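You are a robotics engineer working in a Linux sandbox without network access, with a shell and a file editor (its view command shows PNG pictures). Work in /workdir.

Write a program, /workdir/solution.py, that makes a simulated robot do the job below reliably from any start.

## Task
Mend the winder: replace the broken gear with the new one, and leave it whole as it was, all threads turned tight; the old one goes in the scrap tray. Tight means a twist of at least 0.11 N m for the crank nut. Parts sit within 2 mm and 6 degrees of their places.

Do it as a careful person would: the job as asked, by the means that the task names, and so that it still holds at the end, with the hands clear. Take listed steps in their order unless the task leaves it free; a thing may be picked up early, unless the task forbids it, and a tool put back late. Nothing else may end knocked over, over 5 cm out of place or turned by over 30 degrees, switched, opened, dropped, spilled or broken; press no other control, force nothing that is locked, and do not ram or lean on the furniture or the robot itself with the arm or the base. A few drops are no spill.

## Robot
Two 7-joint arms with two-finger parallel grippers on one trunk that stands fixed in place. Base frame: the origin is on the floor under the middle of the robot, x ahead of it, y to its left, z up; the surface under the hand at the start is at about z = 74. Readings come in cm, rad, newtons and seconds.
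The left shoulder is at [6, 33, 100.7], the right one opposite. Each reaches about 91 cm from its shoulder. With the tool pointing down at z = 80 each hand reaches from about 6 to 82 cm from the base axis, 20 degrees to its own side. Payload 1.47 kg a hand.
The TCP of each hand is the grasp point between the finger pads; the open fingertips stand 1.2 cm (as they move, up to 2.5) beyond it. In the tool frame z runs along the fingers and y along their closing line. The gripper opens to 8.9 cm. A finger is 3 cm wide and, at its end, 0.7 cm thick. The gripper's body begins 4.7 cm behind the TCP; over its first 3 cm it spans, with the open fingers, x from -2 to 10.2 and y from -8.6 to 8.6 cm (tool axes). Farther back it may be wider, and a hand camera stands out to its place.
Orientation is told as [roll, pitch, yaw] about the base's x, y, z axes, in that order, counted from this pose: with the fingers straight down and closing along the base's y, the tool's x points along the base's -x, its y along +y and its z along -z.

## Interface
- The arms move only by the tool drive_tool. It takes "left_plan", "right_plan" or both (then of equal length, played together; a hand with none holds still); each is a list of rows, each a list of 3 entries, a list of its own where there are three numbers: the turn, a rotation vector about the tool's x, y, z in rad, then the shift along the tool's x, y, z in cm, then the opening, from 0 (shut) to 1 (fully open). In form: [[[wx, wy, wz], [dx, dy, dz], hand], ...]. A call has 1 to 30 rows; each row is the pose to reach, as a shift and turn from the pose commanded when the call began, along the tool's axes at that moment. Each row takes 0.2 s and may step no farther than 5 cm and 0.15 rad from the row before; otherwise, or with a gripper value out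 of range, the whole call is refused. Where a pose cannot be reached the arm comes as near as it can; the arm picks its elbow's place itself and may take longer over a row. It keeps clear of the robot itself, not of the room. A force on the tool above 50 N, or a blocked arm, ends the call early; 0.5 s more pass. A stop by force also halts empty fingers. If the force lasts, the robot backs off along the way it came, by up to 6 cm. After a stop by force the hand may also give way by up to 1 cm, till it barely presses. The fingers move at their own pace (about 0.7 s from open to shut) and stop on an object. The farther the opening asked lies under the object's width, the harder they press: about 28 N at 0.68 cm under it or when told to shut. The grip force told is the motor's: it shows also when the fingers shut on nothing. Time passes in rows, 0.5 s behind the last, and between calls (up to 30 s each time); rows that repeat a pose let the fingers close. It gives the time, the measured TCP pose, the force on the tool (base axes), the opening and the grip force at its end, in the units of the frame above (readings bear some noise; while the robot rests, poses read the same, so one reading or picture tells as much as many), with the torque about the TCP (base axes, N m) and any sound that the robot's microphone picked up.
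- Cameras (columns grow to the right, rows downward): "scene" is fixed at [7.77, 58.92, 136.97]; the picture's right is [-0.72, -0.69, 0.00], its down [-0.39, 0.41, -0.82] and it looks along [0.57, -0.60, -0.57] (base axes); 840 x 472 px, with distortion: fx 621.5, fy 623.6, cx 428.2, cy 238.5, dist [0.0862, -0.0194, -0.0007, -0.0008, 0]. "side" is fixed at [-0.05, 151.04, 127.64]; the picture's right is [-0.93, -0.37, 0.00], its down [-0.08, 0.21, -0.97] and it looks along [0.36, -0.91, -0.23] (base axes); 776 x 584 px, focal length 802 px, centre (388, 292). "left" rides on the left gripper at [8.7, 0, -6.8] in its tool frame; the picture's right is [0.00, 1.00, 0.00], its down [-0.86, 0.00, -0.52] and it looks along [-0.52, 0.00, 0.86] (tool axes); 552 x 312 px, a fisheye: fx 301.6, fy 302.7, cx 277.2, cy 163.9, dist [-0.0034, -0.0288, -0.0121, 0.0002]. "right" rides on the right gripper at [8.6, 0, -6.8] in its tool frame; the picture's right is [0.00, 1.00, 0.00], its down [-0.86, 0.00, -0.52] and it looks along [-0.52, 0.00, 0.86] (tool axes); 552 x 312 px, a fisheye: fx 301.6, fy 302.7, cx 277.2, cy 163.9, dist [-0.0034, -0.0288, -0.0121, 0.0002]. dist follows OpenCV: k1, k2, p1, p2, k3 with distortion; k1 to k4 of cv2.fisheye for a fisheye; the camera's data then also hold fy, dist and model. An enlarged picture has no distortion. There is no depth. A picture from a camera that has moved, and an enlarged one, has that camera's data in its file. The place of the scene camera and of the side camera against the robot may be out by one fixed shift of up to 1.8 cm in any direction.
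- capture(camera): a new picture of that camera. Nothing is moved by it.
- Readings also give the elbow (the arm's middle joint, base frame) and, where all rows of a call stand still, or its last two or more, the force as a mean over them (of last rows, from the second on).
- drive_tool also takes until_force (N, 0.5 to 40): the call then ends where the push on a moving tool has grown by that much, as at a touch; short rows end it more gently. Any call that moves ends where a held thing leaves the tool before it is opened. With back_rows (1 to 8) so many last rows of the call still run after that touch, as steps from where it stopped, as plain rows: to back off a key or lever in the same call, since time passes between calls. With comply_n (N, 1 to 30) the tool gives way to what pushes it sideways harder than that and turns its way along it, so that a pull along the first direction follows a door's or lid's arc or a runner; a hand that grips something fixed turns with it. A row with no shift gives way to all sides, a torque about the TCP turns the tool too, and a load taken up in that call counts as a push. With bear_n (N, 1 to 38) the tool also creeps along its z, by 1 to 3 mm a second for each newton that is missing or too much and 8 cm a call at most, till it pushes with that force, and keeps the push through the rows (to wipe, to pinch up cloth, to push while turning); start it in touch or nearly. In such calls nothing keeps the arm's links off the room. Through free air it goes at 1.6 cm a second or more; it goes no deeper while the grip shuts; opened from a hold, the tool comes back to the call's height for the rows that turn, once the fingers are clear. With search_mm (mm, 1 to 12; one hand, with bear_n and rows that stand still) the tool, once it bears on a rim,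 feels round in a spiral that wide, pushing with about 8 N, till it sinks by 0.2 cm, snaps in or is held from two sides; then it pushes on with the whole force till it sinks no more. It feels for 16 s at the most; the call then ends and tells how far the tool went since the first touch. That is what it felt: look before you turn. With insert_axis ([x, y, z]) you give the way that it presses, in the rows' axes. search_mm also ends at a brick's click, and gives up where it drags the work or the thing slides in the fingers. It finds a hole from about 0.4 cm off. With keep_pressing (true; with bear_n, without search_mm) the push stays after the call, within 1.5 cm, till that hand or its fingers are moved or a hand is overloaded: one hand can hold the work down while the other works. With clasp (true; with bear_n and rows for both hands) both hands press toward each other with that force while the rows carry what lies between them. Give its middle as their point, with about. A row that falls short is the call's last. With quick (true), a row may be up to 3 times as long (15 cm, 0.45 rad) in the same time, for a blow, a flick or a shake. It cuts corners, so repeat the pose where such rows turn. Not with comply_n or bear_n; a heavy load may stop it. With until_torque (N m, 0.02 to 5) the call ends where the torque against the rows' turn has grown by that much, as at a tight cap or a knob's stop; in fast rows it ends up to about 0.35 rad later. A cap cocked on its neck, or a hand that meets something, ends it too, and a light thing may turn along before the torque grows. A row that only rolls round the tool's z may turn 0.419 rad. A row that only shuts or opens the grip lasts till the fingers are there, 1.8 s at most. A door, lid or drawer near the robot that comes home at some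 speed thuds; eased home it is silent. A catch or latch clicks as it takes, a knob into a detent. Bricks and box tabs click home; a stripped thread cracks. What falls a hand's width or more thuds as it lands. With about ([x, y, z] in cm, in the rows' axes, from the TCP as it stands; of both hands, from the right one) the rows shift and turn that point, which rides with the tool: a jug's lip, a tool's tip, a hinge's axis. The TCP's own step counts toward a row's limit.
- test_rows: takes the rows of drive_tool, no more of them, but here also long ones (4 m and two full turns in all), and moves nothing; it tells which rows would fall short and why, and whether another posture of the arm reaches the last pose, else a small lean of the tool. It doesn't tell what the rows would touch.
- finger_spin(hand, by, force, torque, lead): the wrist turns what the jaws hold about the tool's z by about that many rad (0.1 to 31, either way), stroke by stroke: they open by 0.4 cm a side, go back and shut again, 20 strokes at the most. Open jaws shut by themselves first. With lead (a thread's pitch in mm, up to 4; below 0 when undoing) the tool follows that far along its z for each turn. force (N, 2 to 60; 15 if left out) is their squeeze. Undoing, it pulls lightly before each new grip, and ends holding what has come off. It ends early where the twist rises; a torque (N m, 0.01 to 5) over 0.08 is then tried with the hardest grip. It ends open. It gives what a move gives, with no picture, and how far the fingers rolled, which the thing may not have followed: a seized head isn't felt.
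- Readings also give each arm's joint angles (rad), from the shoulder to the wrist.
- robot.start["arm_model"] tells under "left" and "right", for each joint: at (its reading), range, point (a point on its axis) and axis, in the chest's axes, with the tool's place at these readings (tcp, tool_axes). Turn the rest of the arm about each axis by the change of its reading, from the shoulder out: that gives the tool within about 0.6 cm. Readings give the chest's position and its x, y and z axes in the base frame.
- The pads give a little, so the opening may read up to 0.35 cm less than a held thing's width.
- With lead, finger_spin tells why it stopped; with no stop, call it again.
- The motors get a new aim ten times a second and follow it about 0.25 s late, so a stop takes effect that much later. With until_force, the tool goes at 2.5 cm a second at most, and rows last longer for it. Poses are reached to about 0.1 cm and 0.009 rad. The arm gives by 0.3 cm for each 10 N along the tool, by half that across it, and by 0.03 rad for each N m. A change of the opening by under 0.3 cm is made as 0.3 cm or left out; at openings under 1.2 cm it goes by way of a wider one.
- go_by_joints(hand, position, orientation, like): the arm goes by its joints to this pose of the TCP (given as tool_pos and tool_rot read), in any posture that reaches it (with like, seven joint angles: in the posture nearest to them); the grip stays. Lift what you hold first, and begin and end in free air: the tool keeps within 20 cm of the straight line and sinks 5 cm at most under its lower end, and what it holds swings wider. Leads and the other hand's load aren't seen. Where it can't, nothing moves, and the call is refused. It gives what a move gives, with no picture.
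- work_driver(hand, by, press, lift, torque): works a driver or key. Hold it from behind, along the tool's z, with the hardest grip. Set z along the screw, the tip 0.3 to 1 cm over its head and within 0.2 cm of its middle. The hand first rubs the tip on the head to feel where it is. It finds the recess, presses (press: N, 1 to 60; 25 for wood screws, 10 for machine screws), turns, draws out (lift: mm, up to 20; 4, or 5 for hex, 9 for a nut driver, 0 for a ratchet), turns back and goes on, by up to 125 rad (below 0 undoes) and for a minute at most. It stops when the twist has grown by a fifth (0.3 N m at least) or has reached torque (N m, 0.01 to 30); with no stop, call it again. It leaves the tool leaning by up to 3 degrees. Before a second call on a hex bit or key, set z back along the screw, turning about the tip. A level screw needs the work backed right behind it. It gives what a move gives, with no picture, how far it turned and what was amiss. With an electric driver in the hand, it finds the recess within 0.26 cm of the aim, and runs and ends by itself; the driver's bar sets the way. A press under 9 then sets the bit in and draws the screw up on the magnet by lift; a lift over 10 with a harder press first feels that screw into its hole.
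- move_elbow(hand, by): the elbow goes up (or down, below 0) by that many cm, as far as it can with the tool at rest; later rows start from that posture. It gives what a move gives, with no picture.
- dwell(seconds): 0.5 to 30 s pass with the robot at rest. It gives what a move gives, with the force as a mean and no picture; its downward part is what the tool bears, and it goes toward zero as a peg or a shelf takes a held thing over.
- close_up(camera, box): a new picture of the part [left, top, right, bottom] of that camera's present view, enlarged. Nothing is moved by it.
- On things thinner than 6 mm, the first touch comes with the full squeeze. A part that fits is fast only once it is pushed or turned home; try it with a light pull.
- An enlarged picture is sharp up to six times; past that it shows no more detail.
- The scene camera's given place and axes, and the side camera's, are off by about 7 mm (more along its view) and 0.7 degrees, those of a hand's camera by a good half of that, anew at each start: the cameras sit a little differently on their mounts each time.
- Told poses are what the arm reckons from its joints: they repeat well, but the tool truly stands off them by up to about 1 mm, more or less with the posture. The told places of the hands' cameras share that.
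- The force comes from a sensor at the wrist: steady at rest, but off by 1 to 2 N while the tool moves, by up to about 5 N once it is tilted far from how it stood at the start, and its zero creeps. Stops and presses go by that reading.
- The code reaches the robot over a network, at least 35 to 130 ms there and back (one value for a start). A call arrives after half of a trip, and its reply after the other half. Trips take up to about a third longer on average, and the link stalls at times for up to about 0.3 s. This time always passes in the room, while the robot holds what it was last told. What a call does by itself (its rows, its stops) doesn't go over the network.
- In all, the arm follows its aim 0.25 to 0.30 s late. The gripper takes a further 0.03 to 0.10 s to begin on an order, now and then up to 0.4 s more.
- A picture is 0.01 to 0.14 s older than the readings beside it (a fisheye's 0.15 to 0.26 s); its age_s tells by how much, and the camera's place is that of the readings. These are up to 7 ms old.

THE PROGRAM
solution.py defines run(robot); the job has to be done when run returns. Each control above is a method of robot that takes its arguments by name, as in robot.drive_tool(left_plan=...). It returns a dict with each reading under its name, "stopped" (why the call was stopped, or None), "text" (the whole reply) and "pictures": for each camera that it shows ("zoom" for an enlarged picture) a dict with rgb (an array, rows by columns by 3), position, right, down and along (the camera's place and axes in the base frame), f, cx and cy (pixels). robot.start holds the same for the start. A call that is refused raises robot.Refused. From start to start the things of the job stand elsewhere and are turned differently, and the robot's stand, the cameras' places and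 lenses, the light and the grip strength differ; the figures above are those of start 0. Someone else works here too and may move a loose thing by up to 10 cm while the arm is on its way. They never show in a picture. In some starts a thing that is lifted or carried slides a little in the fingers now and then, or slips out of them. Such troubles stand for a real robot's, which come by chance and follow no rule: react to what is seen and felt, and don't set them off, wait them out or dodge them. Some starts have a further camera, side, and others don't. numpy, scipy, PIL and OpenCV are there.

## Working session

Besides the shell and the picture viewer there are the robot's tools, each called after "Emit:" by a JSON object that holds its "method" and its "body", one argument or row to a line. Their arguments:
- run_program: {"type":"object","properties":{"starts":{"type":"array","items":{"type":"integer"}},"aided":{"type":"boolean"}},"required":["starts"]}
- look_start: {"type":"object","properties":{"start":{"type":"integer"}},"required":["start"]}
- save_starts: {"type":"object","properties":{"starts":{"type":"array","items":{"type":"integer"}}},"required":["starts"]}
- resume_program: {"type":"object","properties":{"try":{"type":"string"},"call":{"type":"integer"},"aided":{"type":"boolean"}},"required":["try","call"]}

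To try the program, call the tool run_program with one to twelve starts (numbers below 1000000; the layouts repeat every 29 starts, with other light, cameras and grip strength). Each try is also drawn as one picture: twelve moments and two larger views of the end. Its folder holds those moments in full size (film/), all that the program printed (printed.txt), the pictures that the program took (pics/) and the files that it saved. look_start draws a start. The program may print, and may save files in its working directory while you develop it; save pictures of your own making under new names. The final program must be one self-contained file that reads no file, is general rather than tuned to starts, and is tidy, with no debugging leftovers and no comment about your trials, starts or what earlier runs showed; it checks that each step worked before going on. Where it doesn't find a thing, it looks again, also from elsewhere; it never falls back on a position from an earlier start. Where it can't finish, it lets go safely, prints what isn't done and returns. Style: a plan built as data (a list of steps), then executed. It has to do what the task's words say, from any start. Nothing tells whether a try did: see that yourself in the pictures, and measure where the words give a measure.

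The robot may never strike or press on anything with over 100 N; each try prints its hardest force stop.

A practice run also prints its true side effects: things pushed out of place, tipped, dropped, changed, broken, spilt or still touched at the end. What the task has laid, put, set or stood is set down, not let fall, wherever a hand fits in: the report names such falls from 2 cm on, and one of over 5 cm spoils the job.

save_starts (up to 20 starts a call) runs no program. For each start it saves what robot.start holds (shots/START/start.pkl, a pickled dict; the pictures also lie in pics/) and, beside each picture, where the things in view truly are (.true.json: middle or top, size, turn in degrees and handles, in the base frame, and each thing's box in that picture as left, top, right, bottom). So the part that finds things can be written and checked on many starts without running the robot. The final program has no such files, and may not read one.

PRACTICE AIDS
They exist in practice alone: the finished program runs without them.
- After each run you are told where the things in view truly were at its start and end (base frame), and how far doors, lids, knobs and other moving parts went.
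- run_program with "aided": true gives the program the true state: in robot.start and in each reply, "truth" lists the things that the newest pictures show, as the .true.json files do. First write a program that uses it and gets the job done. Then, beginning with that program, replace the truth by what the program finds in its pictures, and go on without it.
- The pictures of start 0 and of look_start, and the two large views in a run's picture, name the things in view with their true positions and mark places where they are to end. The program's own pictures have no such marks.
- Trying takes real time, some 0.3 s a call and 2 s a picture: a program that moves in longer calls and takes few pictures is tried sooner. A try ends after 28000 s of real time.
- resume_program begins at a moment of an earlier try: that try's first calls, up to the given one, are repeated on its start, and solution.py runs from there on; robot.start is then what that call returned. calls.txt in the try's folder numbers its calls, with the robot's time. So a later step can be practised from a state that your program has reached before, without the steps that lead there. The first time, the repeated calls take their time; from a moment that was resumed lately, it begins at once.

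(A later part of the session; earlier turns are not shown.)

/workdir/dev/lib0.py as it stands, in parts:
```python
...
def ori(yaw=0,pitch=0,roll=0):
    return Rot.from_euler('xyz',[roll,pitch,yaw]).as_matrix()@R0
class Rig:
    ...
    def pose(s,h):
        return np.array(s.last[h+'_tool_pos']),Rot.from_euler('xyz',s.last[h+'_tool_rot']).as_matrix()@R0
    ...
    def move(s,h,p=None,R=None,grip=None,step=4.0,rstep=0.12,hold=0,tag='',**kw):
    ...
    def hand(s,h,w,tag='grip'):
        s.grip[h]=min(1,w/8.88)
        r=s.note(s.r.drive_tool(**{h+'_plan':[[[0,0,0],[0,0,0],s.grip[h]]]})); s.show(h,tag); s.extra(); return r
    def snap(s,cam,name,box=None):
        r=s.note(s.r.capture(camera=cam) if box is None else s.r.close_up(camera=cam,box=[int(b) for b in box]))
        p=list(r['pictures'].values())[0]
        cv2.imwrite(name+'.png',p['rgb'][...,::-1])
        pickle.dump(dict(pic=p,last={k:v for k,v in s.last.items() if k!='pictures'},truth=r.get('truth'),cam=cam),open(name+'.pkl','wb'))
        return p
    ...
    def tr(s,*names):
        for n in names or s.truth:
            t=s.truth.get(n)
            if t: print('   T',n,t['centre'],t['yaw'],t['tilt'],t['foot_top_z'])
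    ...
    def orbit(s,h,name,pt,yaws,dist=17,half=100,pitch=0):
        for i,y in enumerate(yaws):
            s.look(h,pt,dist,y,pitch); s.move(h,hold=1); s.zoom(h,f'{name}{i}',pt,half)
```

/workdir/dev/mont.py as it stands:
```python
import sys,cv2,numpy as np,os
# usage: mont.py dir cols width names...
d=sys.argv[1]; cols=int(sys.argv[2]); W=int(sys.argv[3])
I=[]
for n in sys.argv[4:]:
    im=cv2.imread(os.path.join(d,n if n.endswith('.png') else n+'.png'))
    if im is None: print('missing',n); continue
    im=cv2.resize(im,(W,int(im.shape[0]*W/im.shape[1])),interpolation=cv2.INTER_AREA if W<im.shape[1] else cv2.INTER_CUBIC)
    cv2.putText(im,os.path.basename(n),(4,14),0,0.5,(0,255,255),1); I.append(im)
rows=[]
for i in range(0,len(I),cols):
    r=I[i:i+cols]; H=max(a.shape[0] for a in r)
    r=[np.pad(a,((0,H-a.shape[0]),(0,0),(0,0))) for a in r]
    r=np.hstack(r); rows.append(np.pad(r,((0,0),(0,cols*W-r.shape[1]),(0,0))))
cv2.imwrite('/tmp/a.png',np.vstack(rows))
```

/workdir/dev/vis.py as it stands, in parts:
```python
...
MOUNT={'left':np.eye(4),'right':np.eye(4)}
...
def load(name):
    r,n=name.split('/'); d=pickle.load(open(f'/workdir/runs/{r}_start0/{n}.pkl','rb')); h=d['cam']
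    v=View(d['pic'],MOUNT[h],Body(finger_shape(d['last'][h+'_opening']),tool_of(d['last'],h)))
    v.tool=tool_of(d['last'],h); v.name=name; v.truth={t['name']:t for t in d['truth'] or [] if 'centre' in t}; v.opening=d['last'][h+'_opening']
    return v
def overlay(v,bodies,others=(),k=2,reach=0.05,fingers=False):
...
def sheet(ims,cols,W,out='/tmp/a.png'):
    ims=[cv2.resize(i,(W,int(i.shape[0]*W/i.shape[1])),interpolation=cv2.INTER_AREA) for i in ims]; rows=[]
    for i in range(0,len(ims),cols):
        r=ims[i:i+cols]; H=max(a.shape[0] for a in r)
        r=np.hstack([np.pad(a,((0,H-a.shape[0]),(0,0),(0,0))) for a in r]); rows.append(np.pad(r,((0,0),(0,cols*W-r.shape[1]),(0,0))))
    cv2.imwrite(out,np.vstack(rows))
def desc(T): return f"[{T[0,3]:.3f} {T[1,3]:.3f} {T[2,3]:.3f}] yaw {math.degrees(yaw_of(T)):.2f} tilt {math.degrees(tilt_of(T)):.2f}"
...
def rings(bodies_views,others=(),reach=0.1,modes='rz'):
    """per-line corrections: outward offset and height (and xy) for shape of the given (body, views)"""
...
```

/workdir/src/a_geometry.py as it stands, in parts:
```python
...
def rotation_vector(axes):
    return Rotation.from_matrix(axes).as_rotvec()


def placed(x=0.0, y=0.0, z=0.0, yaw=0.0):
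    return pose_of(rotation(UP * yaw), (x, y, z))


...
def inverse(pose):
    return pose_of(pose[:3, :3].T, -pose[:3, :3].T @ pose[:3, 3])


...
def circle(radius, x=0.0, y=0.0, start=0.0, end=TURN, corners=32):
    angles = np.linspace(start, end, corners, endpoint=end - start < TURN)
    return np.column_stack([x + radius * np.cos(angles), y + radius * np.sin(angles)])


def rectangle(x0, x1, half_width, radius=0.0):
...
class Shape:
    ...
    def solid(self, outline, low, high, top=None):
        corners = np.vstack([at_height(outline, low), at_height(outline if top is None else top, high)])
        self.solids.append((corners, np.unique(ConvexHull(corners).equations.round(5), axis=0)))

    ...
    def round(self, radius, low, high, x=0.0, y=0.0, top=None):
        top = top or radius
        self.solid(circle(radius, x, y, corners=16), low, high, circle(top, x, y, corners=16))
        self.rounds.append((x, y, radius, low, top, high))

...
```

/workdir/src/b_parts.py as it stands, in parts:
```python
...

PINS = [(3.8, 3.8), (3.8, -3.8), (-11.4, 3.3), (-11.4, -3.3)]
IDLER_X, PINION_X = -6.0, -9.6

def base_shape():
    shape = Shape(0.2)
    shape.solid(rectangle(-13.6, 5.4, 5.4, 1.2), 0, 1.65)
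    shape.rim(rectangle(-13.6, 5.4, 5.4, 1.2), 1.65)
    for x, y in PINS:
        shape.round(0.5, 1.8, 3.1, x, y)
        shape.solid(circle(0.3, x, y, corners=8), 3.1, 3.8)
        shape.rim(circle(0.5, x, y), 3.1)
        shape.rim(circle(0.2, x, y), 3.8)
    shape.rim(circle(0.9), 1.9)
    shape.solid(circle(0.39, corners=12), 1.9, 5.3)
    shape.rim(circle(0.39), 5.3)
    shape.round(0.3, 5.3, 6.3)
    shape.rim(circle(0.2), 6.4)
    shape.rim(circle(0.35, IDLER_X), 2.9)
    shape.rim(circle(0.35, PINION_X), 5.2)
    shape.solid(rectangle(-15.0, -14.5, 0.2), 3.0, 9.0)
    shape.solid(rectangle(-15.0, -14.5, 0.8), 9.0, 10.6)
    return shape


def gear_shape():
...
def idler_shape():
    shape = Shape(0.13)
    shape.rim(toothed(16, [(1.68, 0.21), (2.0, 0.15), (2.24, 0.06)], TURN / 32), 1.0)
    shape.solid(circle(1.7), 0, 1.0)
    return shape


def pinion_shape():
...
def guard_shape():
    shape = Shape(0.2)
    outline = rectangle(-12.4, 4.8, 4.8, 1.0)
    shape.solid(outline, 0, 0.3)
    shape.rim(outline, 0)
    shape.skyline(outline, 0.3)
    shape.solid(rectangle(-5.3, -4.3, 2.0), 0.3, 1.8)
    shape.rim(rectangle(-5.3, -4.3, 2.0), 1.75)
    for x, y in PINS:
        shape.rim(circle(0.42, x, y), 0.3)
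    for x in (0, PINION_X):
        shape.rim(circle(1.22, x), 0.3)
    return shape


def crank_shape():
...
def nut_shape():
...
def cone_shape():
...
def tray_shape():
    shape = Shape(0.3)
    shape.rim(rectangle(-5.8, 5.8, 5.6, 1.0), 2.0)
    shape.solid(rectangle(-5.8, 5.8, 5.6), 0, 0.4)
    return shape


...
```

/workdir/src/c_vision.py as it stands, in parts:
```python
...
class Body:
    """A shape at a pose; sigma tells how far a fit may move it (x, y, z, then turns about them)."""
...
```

View /tmp/a.png

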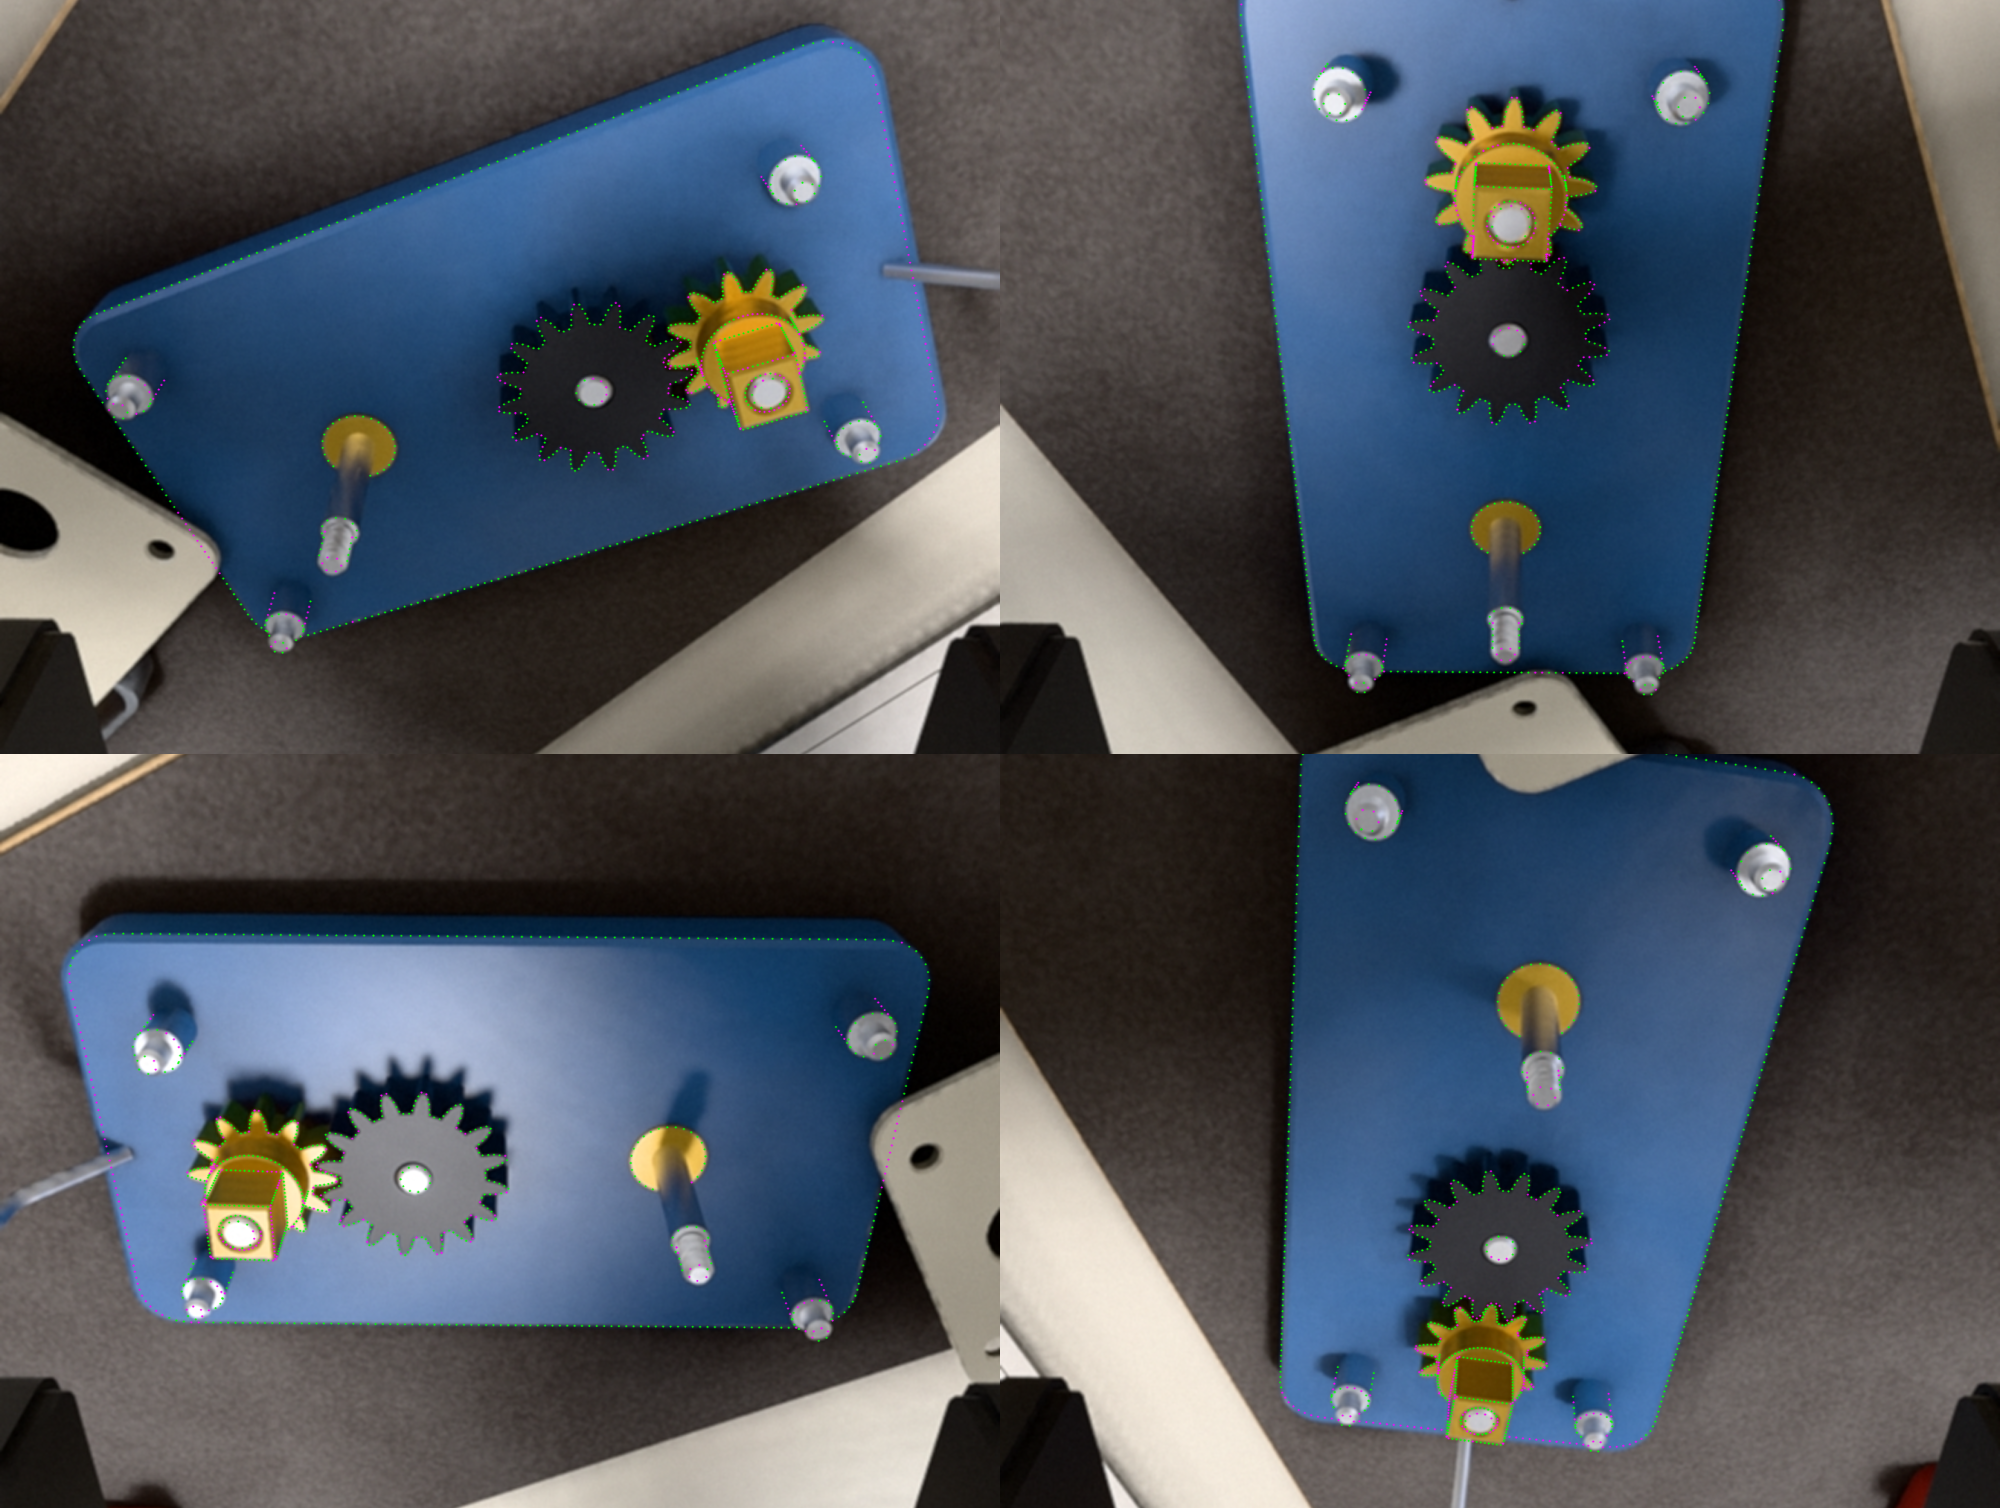

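```bash
cd /workdir && python - <<'E'
s=open('src/b_parts.py').read()
s=s.replace("(-11.4, 3.3), (-11.4, -3.3)","(-11.38, 3.3), (-11.38, -3.3)").replace("-6.0, -9.6","-6.04, -9.58")
s=s.replace("rectangle(-13.6, 5.4","rectangle(-13.75, 5.4").replace("shape.round(0.5, 1.8, 3.1, x, y)","shape.solid(circle(0.5, x, y, corners=8), 1.8, 3.05)")
s=s.replace("corners=8), 3.1, 3.8)","corners=8), 3.05, 3.75)").replace("circle(0.5, x, y), 3.1)","circle(0.5, x, y), 3.05)").replace("circle(0.2, x, y), 3.8)","circle(0.2, x, y), 3.75)")
s=s.replace("circle(0.9), 1.9)","circle(0.9), 1.86)").replace("circle(0.39), 5.3","circle(0.4), 5.3").replace("circle(0.2), 6.4","circle(0.2), 6.5").replace("5.3, 6.3)","5.3, 6.4)")
s=s.replace("circle(0.35, IDLER_X), 2.9","circle(0.38, IDLER_X), 2.9").replace("circle(0.35, PINION_X), 5.2","circle(0.37, PINION_X), 5.15").replace("rectangle(-12.4, 4.8","rectangle(-12.38, 4.8").replace("rectangle(-5.3, -4.3","rectangle(-5.29, -4.29")
open('src/b_parts.py','w').write(s)
E
cat > dev/m3.py <<'E'
exec(open('/workdir/dev/vis.py').read())
M=[load('009/'+n) for n in ('m0','m1','m2','m3')]; H=[load('011/'+n) for n in ('h0','h1','h2','h3')]
W=placed(57.9,14.15,74.8,math.radians(-119.8))
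b=Body(base_shape(),W,[1,1,1e-4,1e-4,1e-4,.2]); idl=Body(idler_shape(),W@placed(IDLER_X,0,1.85),FLAT); pin=Body(pinion_shape(),W@placed(PINION_X,0,1.85),FLAT)
fit([b,idl,pin],M,mount=MOUNT['left'],reaches=(.25,.15,.1,.08,.05))
print(desc(b.pose),b.score,MOUNT['left'][:3,3],rotation_vector(MOUNT['left'][:3,:3]))
rings([(b,M,[idl,pin])],reach=.1,modes='x')
g=Body(gear_shape(),W@placed(0,0,1.85),FLAT)
fit([b,idl,pin,g],H,mount=MOUNT['left'],reaches=(.25,.15,.1,.08,.05))
print(desc(b.pose),b.score,MOUNT['left'][:3,3],rotation_vector(MOUNT['left'][:3,:3]))
for x in (idl,pin,g): print(desc(inverse(b.pose)@x.pose),x.score)
pickle.dump(MOUNT,open('/workdir/dev/mount0.pkl','wb'))
def tb(v,name,shape,sig=FLAT,dx=0):
    t=v.truth[name]; return Body(shape,placed(*t['centre'][:2],t['foot_top_z'][0],math.radians(t['yaw']))@placed(dx),sig)
ims=[]
for names,nm,sh,dx in ((('011/nm0','011/nm1'),'new gear',gear_shape(),0),(('008/b0','008/b1','008/b2'),'winder crank',crank_shape(),-1.7),(('012/nut0','012/nut1','012/nut2'),'crank nut',nut_shape(),0),(('011/t0','011/t1','011/t2','011/t3'),'scrap tray',tray_shape(),0),(('004/top1','004/top0'),'winding cone',cone_shape(),0),(('011/g6',),'gear guard',guard_shape(),3.8)):
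    V=[load(n) for n in names]; x=tb(V[0],nm,sh,[1,1,1 if nm in('new gear','gear guard') else 1e-4,1e-4,1e-4,.2],dx); print(nm,desc(x.pose)); fit([x],V); print('   ',desc(x.pose),x.score)
    rings([(x,V,[])],reach=.15); ims+=[overlay(v,[x]) for v in V[:2]]
sheet(ims,4,500)
E
python dev/m3.py
```

```text
[57.877 14.131 74.800] yaw -119.88 tilt 0.00 0.8760823781146168 [-0.035 -0.058  0.485] [ 0.002 -0.003  0.   ]
  line 0 mid [-4.175  0.     1.65 ] size [19.15 10.8 ] n 1112 good 0.87 dr -0.000 dz 0.004 dx -0.004 dy 0.002
  line 1 mid [3.8  3.8  3.05] size [0.981 0.981] n 55 good 0.89 dr 0.014 dz -0.003 dx -0.011 dy -0.014
  line 2 mid [3.8  3.8  3.75] size [0.345 0.4  ] n 24 good 0.48 dr 0.007 dz 0.002 dx 0.019 dy -0.031
  line 3 mid [ 3.8  -3.8   3.05] size [0.981 0.981] n 54 good 0.84 dr 0.014 dz -0.009 dx -0.010 dy 0.017
  line 4 mid [ 3.8  -3.8   3.75] size [0.345 0.4  ] n 24 good 0.52 dr 0.003 dz 0.034 dx -0.003 dy 0.019
  line 5 mid [-11.38   3.3    3.05] size [0.981 0.981] n 55 good 0.86 dr 0.011 dz -0.000 dx 0.019 dy -0.019
  line 6 mid [-11.38   3.3    3.75] size [0.345 0.4  ] n 24 good 0.65 dr 0.011 dz -0.003 dx 0.014 dy -0.003
  line 7 mid [-11.38  -3.3    3.05] size [0.981 0.981] n 56 good 0.86 dr 0.011 dz -0.002 dx 0.021 dy 0.004
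  line 8 mid [-11.38  -3.3    3.75] size [0.345 0.4  ] n 24 good 0.61 dr -0.003 dz -0.000 dx 0.016 dy 0.008
  line 9 mid [0.   0.   1.86] size [1.78 1.78] n 96 good 0.94 dr 0.018 dz 0.029 dx 0.002 dy -0.001
  line 10 mid [-0.006  0.     5.3  ] size [0.787 0.791] n 37 good 0.89 dr 0.008 dz -0.013 dx 0.001 dy -0.002
  line 11 mid [0.  0.  6.5] size [0.345 0.4  ] n 24 good 0.50 dr 0.011 dz -0.012 dx 0.006 dy -0.003
  line 12 mid [-6.04  0.    2.9 ] size [0.731 0.731] n 48 good 0.79 dr 0.016 dz -0.004 dx 0.003 dy -0.003
  line 13 mid [-9.58  0.    5.15] size [0.712 0.712] n 48 good 0.74 dr -0.002 dz -0.023 dx 0.008 dy -0.001
[57.969 14.221 74.800] yaw -120.20 tilt 0.00 0.8933451580171683 [-0.027 -0.027  0.477] [ 0.003 -0.003  0.001]
[-6.025 -0.007 1.873] yaw 0.04 tilt 0.00 0.6708689748057242
[-9.586 -0.005 1.851] yaw -0.13 tilt 0.00 0.664006393935529
[-0.010 0.007 1.876] yaw -0.35 tilt 0.00 0.6065915993332043
new gear [40.000 5.100 74.000] yaw -90.00 tilt 0.00
    [40.089 5.041 73.973] yaw -90.59 tilt 0.00 0.7212371650915381
  line 0 mid [0. 0. 1.] size [8.48 8.48] n 782 good 0.56 dr -0.000 dz 0.009 dx -0.000 dy -0.000
  line 1 mid [-0.003  0.     1.9  ] size [2.194 2.194] n 81 good 0.73 dr -0.022 dz -0.017 dx 0.000 dy 0.000
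  line 2 mid [0.  0.  1.9] size [1.4 1.4] n 32 good 0.51 dr -0.001 dz -0.013 dx -0.000 dy 0.000
  line 3 mid [0.  0.  3.3] size [1.4 1.4] n 86 good 0.53 dr -0.021 dz -0.057 dx -0.000 dy -0.000
  line 8 mid [0.  0.  3.3] size [0.887 0.9  ] n 44 good 0.59 dr -0.030 dz -0.020 dx 0.000 dy -0.000
winder crank [53.650 38.672 74.800] yaw -120.00 tilt 0.00
    [53.783 38.627 74.800] yaw -120.91 tilt 0.00 0.5849727574450878
  line 0 mid [ 1.648 -0.     0.   ] size [6.086 2.792] n 192 good 0.83 dr -0.001 dz 0.066 dx 0.000 dy -0.000
  line 1 mid [ 1.648 -0.     1.3  ] size [6.086 2.792] n 405 good 0.73 dr -0.000 dz -0.157 dx 0.000 dy 0.000
  line 2 mid [0.  0.  1.3] size [1.5 1.5] n 180 good 0.68 dr 0.021 dz -0.057 dx 0.000 dy -0.000
crank nut [53.000 45.900 74.800] yaw -97.00 tilt 0.00
    [53.155 45.864 74.800] yaw -94.82 tilt 0.00 0.61341353827029
  line 0 mid [-0.001  0.     0.3  ] size [2.157 2.157] n 179 good 0.40 dr -0.024 dz 0.024 dx -0.000 dy -0.000
  line 1 mid [-0.001  0.     1.4  ] size [1.997 1.997] n 315 good 0.49 dr 0.033 dz 0.008 dx -0.000 dy -0.000
  line 2 mid [-0.001  0.     1.4  ] size [0.637 0.637] n 99 good 0.61 dr 0.011 dz 0.004 dx -0.000 dy -0.000
scrap tray [52.200 -2.500 74.800] yaw -94.00 tilt 0.00
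    [52.338 -2.627 74.800] yaw -94.12 tilt 0.00 0.49779562889479867
  line 0 mid [0. 0. 2.] size [11.6 11.2] n 584 good 0.49 dr -0.014 dz -0.083 dx -0.000 dy -0.000
winding cone [62.600 22.500 78.600] yaw -119.00 tilt 0.00
    [62.935 22.592 78.600] yaw -119.39 tilt 0.00 0.26545393101033876
  line 0 mid [-0.003  0.     0.   ] size [7.193 7.193] n 100 good 0.17 dr 0.001 dz 0.162 dx -0.000 dy -0.000
  line 1 mid [-0.003  0.     0.4  ] size [7.193 7.193] n 175 good 0.11 dr 0.019 dz 0.454 dx -0.000 dy 0.000
  line 2 mid [0.  0.  9.5] size [2.78 2.78] n 68 good 0.25 dr -0.042 dz -0.038 dx 0.000 dy 0.000
  line 3 mid [-0.005  0.     9.2  ] size [3.39 3.39] n 80 good 0.23 dr -0.041 dz -0.032 dx 0.000 dy 0.000
  line 4 mid [-0.005  0.     0.4  ] size [4.39 4.39] n 72 good 0.06 dr -0.013 dz -0.058 dx -0.000 dy -0.000
gear guard [39.000 20.000 74.000] yaw -90.00 tilt 0.00
    [38.995 19.985 73.906] yaw -90.59 tilt 0.00 0.7006181355514366
  line 0 mid [-3.79  0.    0.  ] size [17.18  9.6 ] n 82 good 0.72 dr -0.007 dz 0.007 dx 0.000 dy 0.000
  line 1 mid [-4.79  0.    1.75] size [1. 4.] n 50 good 0.14 dr 0.013 dz -0.126 dx -0.000 dy 0.000
  line 2 mid [3.793 3.8   0.3  ] size [0.826 0.83 ] n 13 good 0.58 dr -0.099 dz 0.003 dx 0.000 dy 0.000
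  line 3 mid [ 3.793 -3.8    0.3  ] size [0.826 0.83 ] n 13 good 0.96 dr -0.089 dz 0.019 dx 0.000 dy 0.000
  line 4 mid [-11.387   3.3     0.3  ] size [0.826 0.83 ] n 13 good 0.50 dr -0.066 dz 0.073 dx -0.000 dy 0.000
  line 5 mid [-11.387  -3.3     0.3  ] size [0.826 0.83 ] n 13 good 0.69 dr -0.082 dz 0.044 dx -0.000 dy 0.000
  line 6 mid [-0.   0.   0.3] size [2.42 2.44] n 38 good 0.72 dr -0.041 dz -0.018 dx 0.000 dy 0.000
  line 7 mid [-9.58  0.    0.3 ] size [2.42 2.44] n 38 good 0.69 dr -0.017 dz 0.005 dx -0.000 dy 0.000
  line 8 mid [-3.79  0.    0.3 ] size [17.18  9.6 ] n 178 good 0.86 dr 0.021 dz -0.043 dx 0.000 dy 0.000
```

View /tmp/a.png

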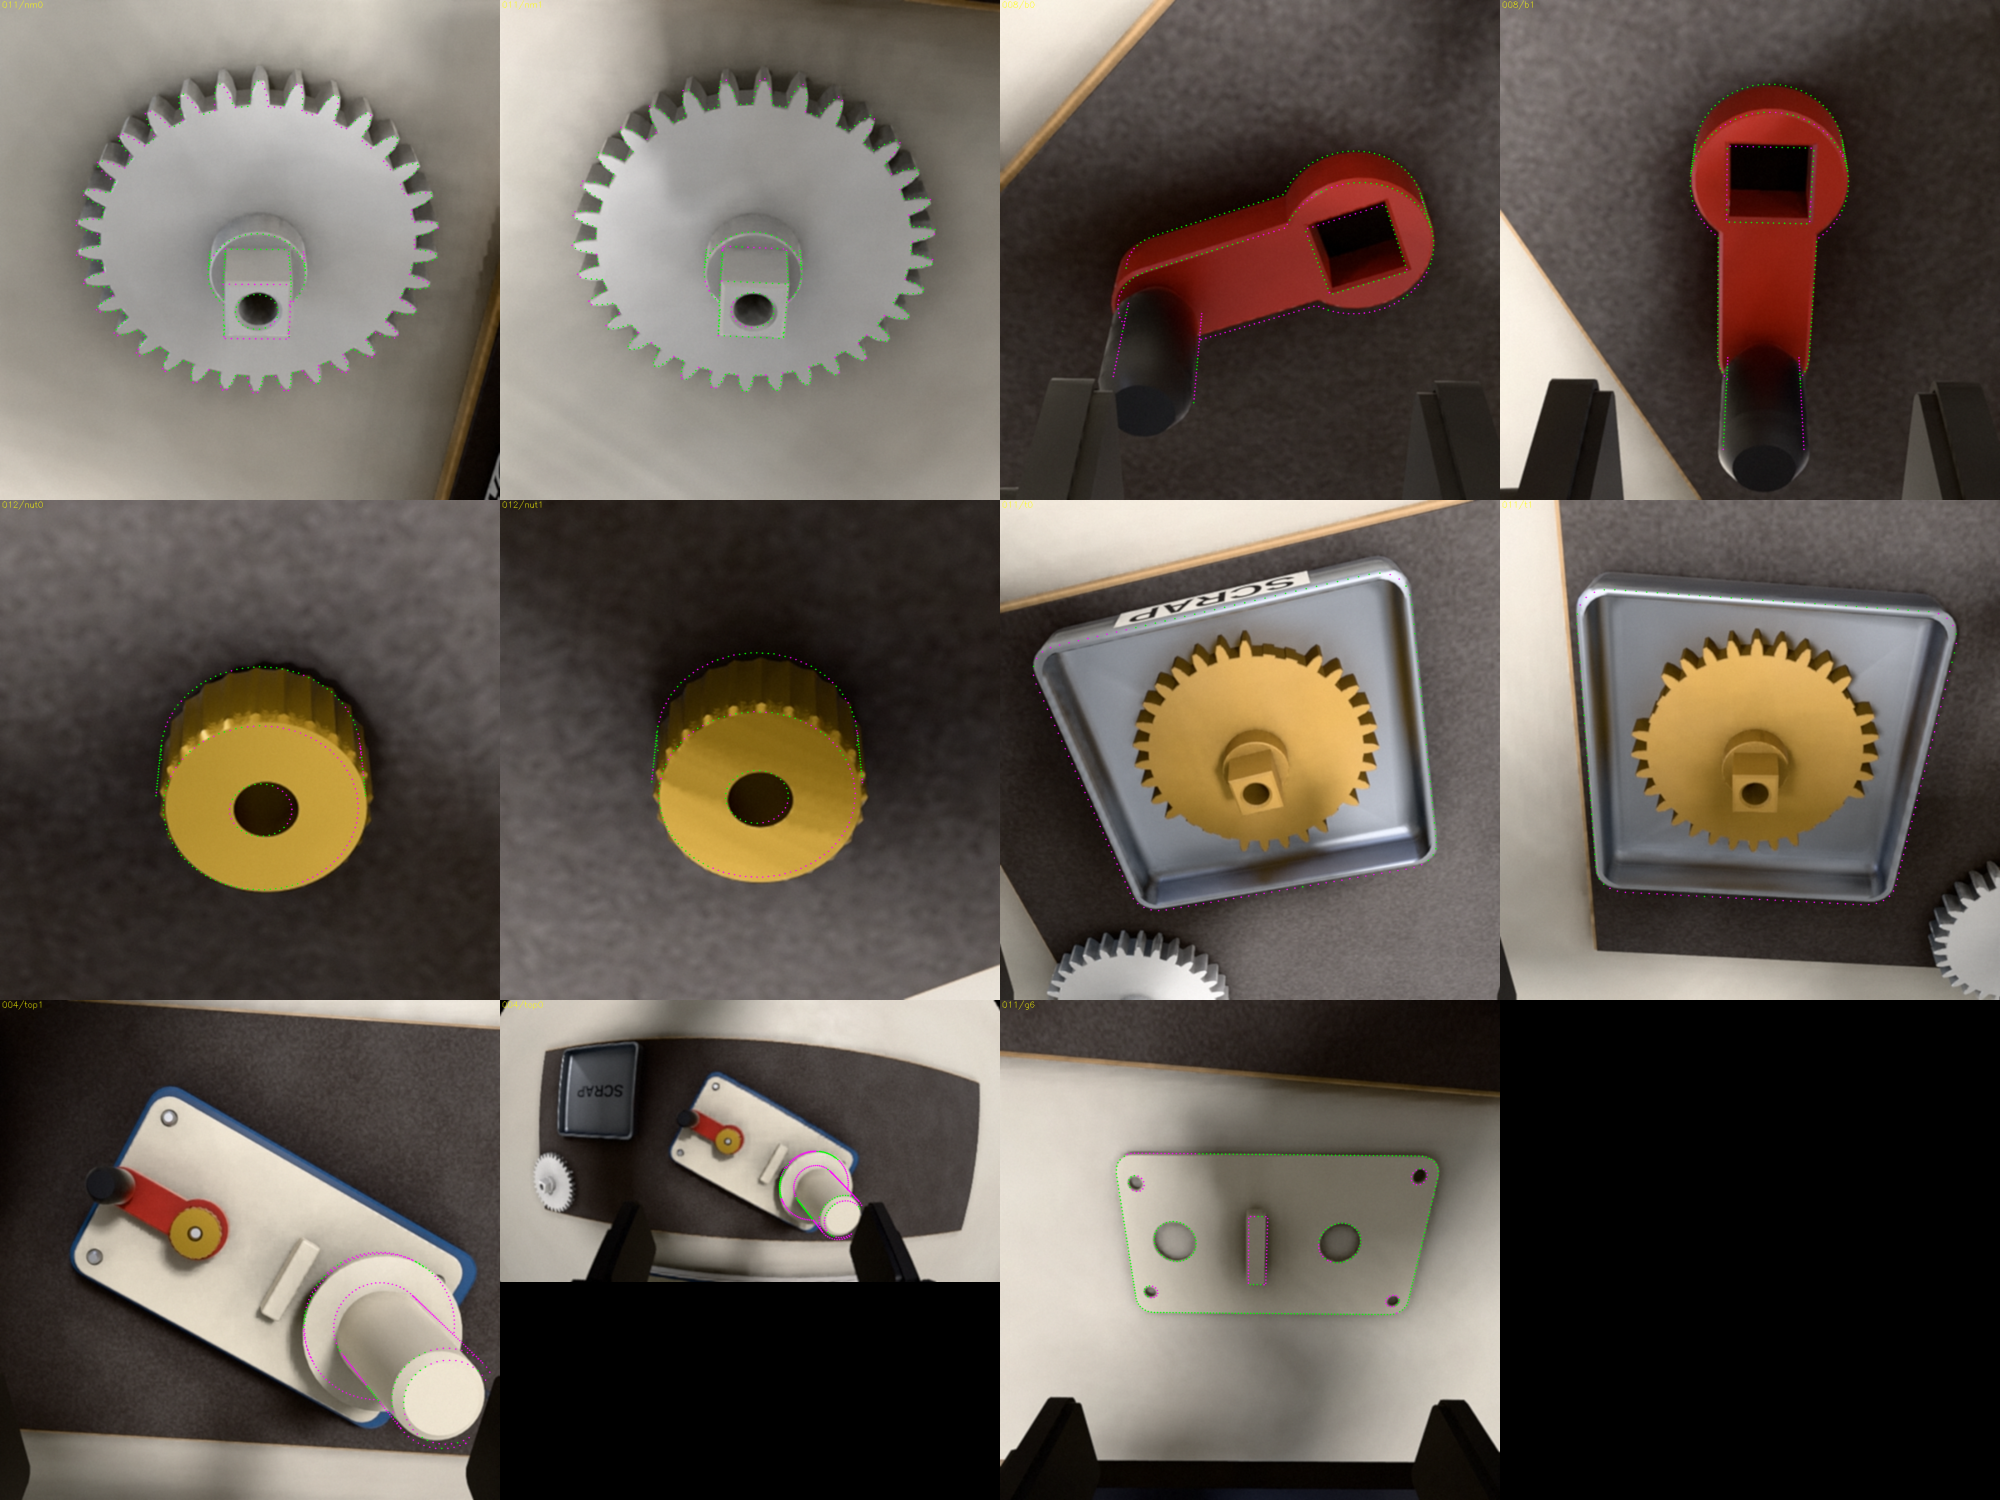

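```bash
cd /workdir && python dev/mont.py runs 3 660 003_start0/wside_zoom 005_start0/cone3s 003_start0/wscene_zoom 007_start0/n3s 008_start0/c4s 006_start0/n1s
```

```text
(no output)
```

View /tmp/a.png

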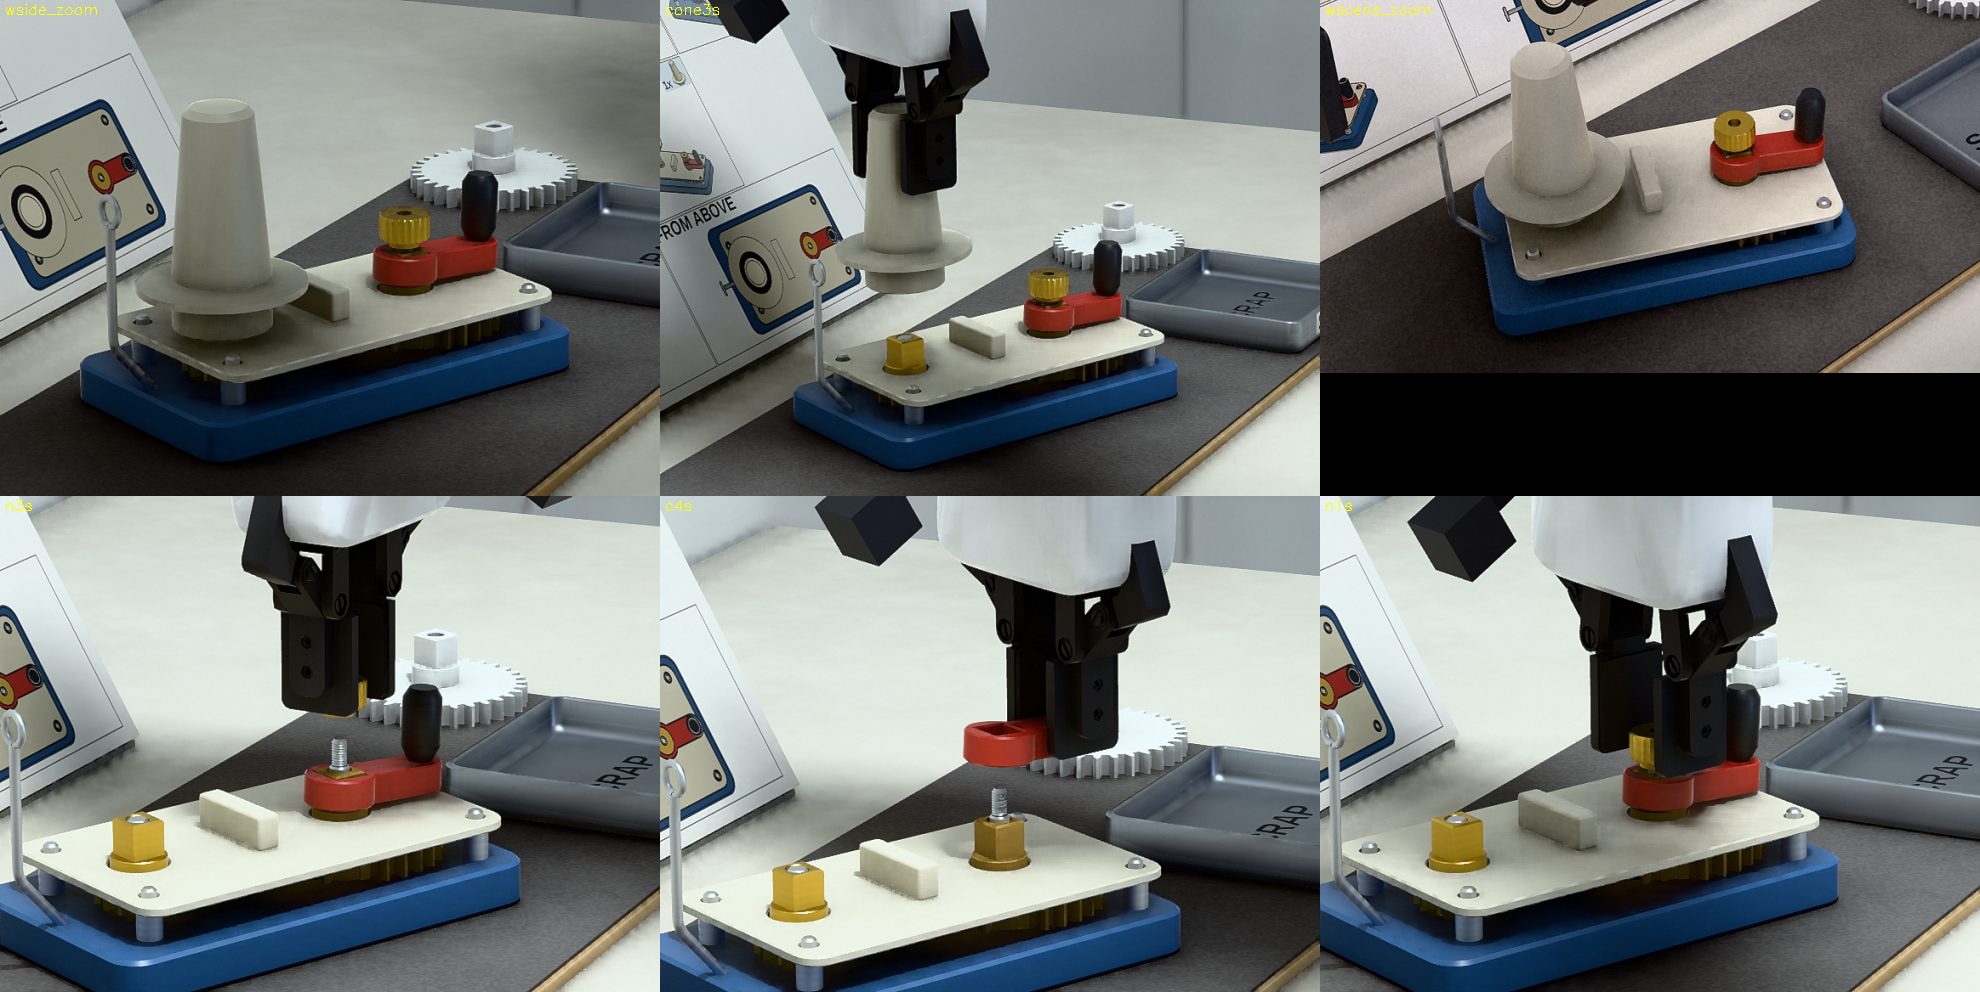

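```bash
cd /workdir && cat > dev/e11.py <<'E'
def run(robot):
    g=Rig(robot); L='left'; Rr='right'; g.show=lambda *a:None; g.extra=lambda:None
    psi=math.radians(-119.8); O=np.array([57.9,14.2,0]); Z=np.array([0,0,1.]); R=ori(psi); ex=np.array([math.cos(psi),math.sin(psi),0])
    g.move(Rr,[38,-30,100],ori(-0.6))
    g.move(L,[38,30,92],ori(-0.6))
    for w in (8.88,6,4.5,3.6,2.0,1.4,1.0):
        g.hand(L,w); g.snap(L,f'f{w}',[120,0,432,312]); g.snap(L,f'F{w}')
    g.hand(L,8.88)
    C=O-9.58*ex
    g.orbit(L,'w',O-4*ex+Z*79,[-0.6,-2.1,-3.6,-5.1],dist=25,half=150)
    g.orbit(L,'c',C+Z*83,[-5.1,-3.6,-2.1],dist=20,half=100)
    g.hand(L,6); g.move(L,C+Z*93,R); g.move(L,C+Z*86.5,R,hold=1); g.hand(L,2.6); g.snap(L,'h0',[120,0,432,312]); g.move(L,C+Z*95,R,hold=1); g.snap(L,'h1',[120,0,432,312])
    g.move(L,[40,35,100],ori(-math.pi/2)); g.move(L,[40,45,100],ori(-math.pi/2,0.0)@Rot.from_rotvec([0,0.7,0]).as_matrix())
    g.move(L,[40,55,105],ori(-math.pi/2,0.0)@Rot.from_rotvec([0,1.6,0]).as_matrix(),hold=1)
    p=g.snap('side','u0'); 
    q=np.array(g.pose(L)[0])+g.pose(L)[1][:,2]*8-p['position']; u=p['cx']+p['f']*(q@p['right'])/(q@p['along']); v=p['cy']+p['f']*(q@p['down'])/(q@p['along'])
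    print(u,v,g.pose(L)); g.snap('side','u1',[u-65,v-50,u+65,v+50]); g.snap(L,'h2',[120,0,432,312])
    g.move(L,[40,45,100],ori(-math.pi/2,0.0)@Rot.from_rotvec([0,0.7,0]).as_matrix()); g.move(L,[40,35,100],ori(-math.pi/2))
    g.move(L,[39,30,84],R); g.move(L,[39,30,81],R,step=0.2,until_force=3); g.hand(L,8.88); g.move(L,[39,30,92],R)
    g.orbit(L,'t',[39,30,78],[-2.1,-3.6,-5.1],dist=20,half=100)
    g.tr('winding cone')
E
cat dev/lib0.py dev/e11.py > solution.py
```

```text
(no output)
```

Emit:
{"method": "run_program", "body": {
  "starts": [0],
  "aided": true
}}

```text
start 0: the program ran to its end; ended at 76 s after 73 calls; force stops 0; side effects: none; picture: runs/015_start0/film.png
truly, at the start (base frame, cm): winder base middle [60.4, 18.5, 80.1], turned -119.0 degrees; new gear middle [64.1, -11.7, 76.4], turned -112.0 degrees; gear guard middle [59.8, 17.5, 78.8], turned -119.0 degrees; winder crank middle [57.0, 12.6, 80.7], turned -119.0 degrees; winding cone middle [62.6, 22.5, 83.3], turned -119.0 degrees; crank nut middle [57.9, 14.2, 80.9], turned -119.0 degrees; broken gear middle [57.9, 14.2, 78.3], turned -119.0 degrees; scrap tray top [52.2, -2.5, 75.2], turned -4.0 degrees; scrap tray middle [52.2, -2.5, 75.8], turned -94.0 degrees; winder parts board middle [58.9, 18.3, 74.4], turned -94.0 degrees
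truly, at the end (base frame, cm): winder base middle [60.4, 18.5, 80.1], turned -119.0 degrees; new gear middle [64.1, -11.7, 76.4], turned -112.0 degrees; spindle pinion middle [62.6, 22.6, 78.4], turned -119.0 degrees; gear guard middle [59.8, 17.5, 78.8], turned -119.0 degrees; winder crank middle [57.0, 12.6, 80.7], turned -119.0 degrees; winding cone middle [39.0, 30.1, 78.7], turned -119.0 degrees; crank nut middle [57.9, 14.2, 80.9], turned -119.0 degrees; broken gear middle [57.9, 14.2, 78.3], turned -119.0 degrees; scrap tray top [52.2, -2.5, 75.2], turned -4.0 degrees; winder parts board middle [58.9, 18.3, 74.4], turned -94.0 degrees; scrap tray middle [52.2, -2.5, 75.8], turned -94.0 degrees
347.70003223082233 291.6408080447216 (array([ 40.02,  55.01, 104.97]), array([[ 0.00368114,  0.99998734,  0.00343036],
       [-0.02249515, -0.00334671,  0.99974135],
       [ 0.99974017, -0.00375735,  0.02248254]]))
   T winding cone [39.0, 30.1, 78.7] -119.0 0 [74.0, 83.5]
```

```bash
cd /workdir && python dev/mont.py runs/015_start0 4 490 w0 w1 w2 w3 c0 h0 h1 u1 t0 f8.88 f3.6 f1.4
```

```text
(no output)
```

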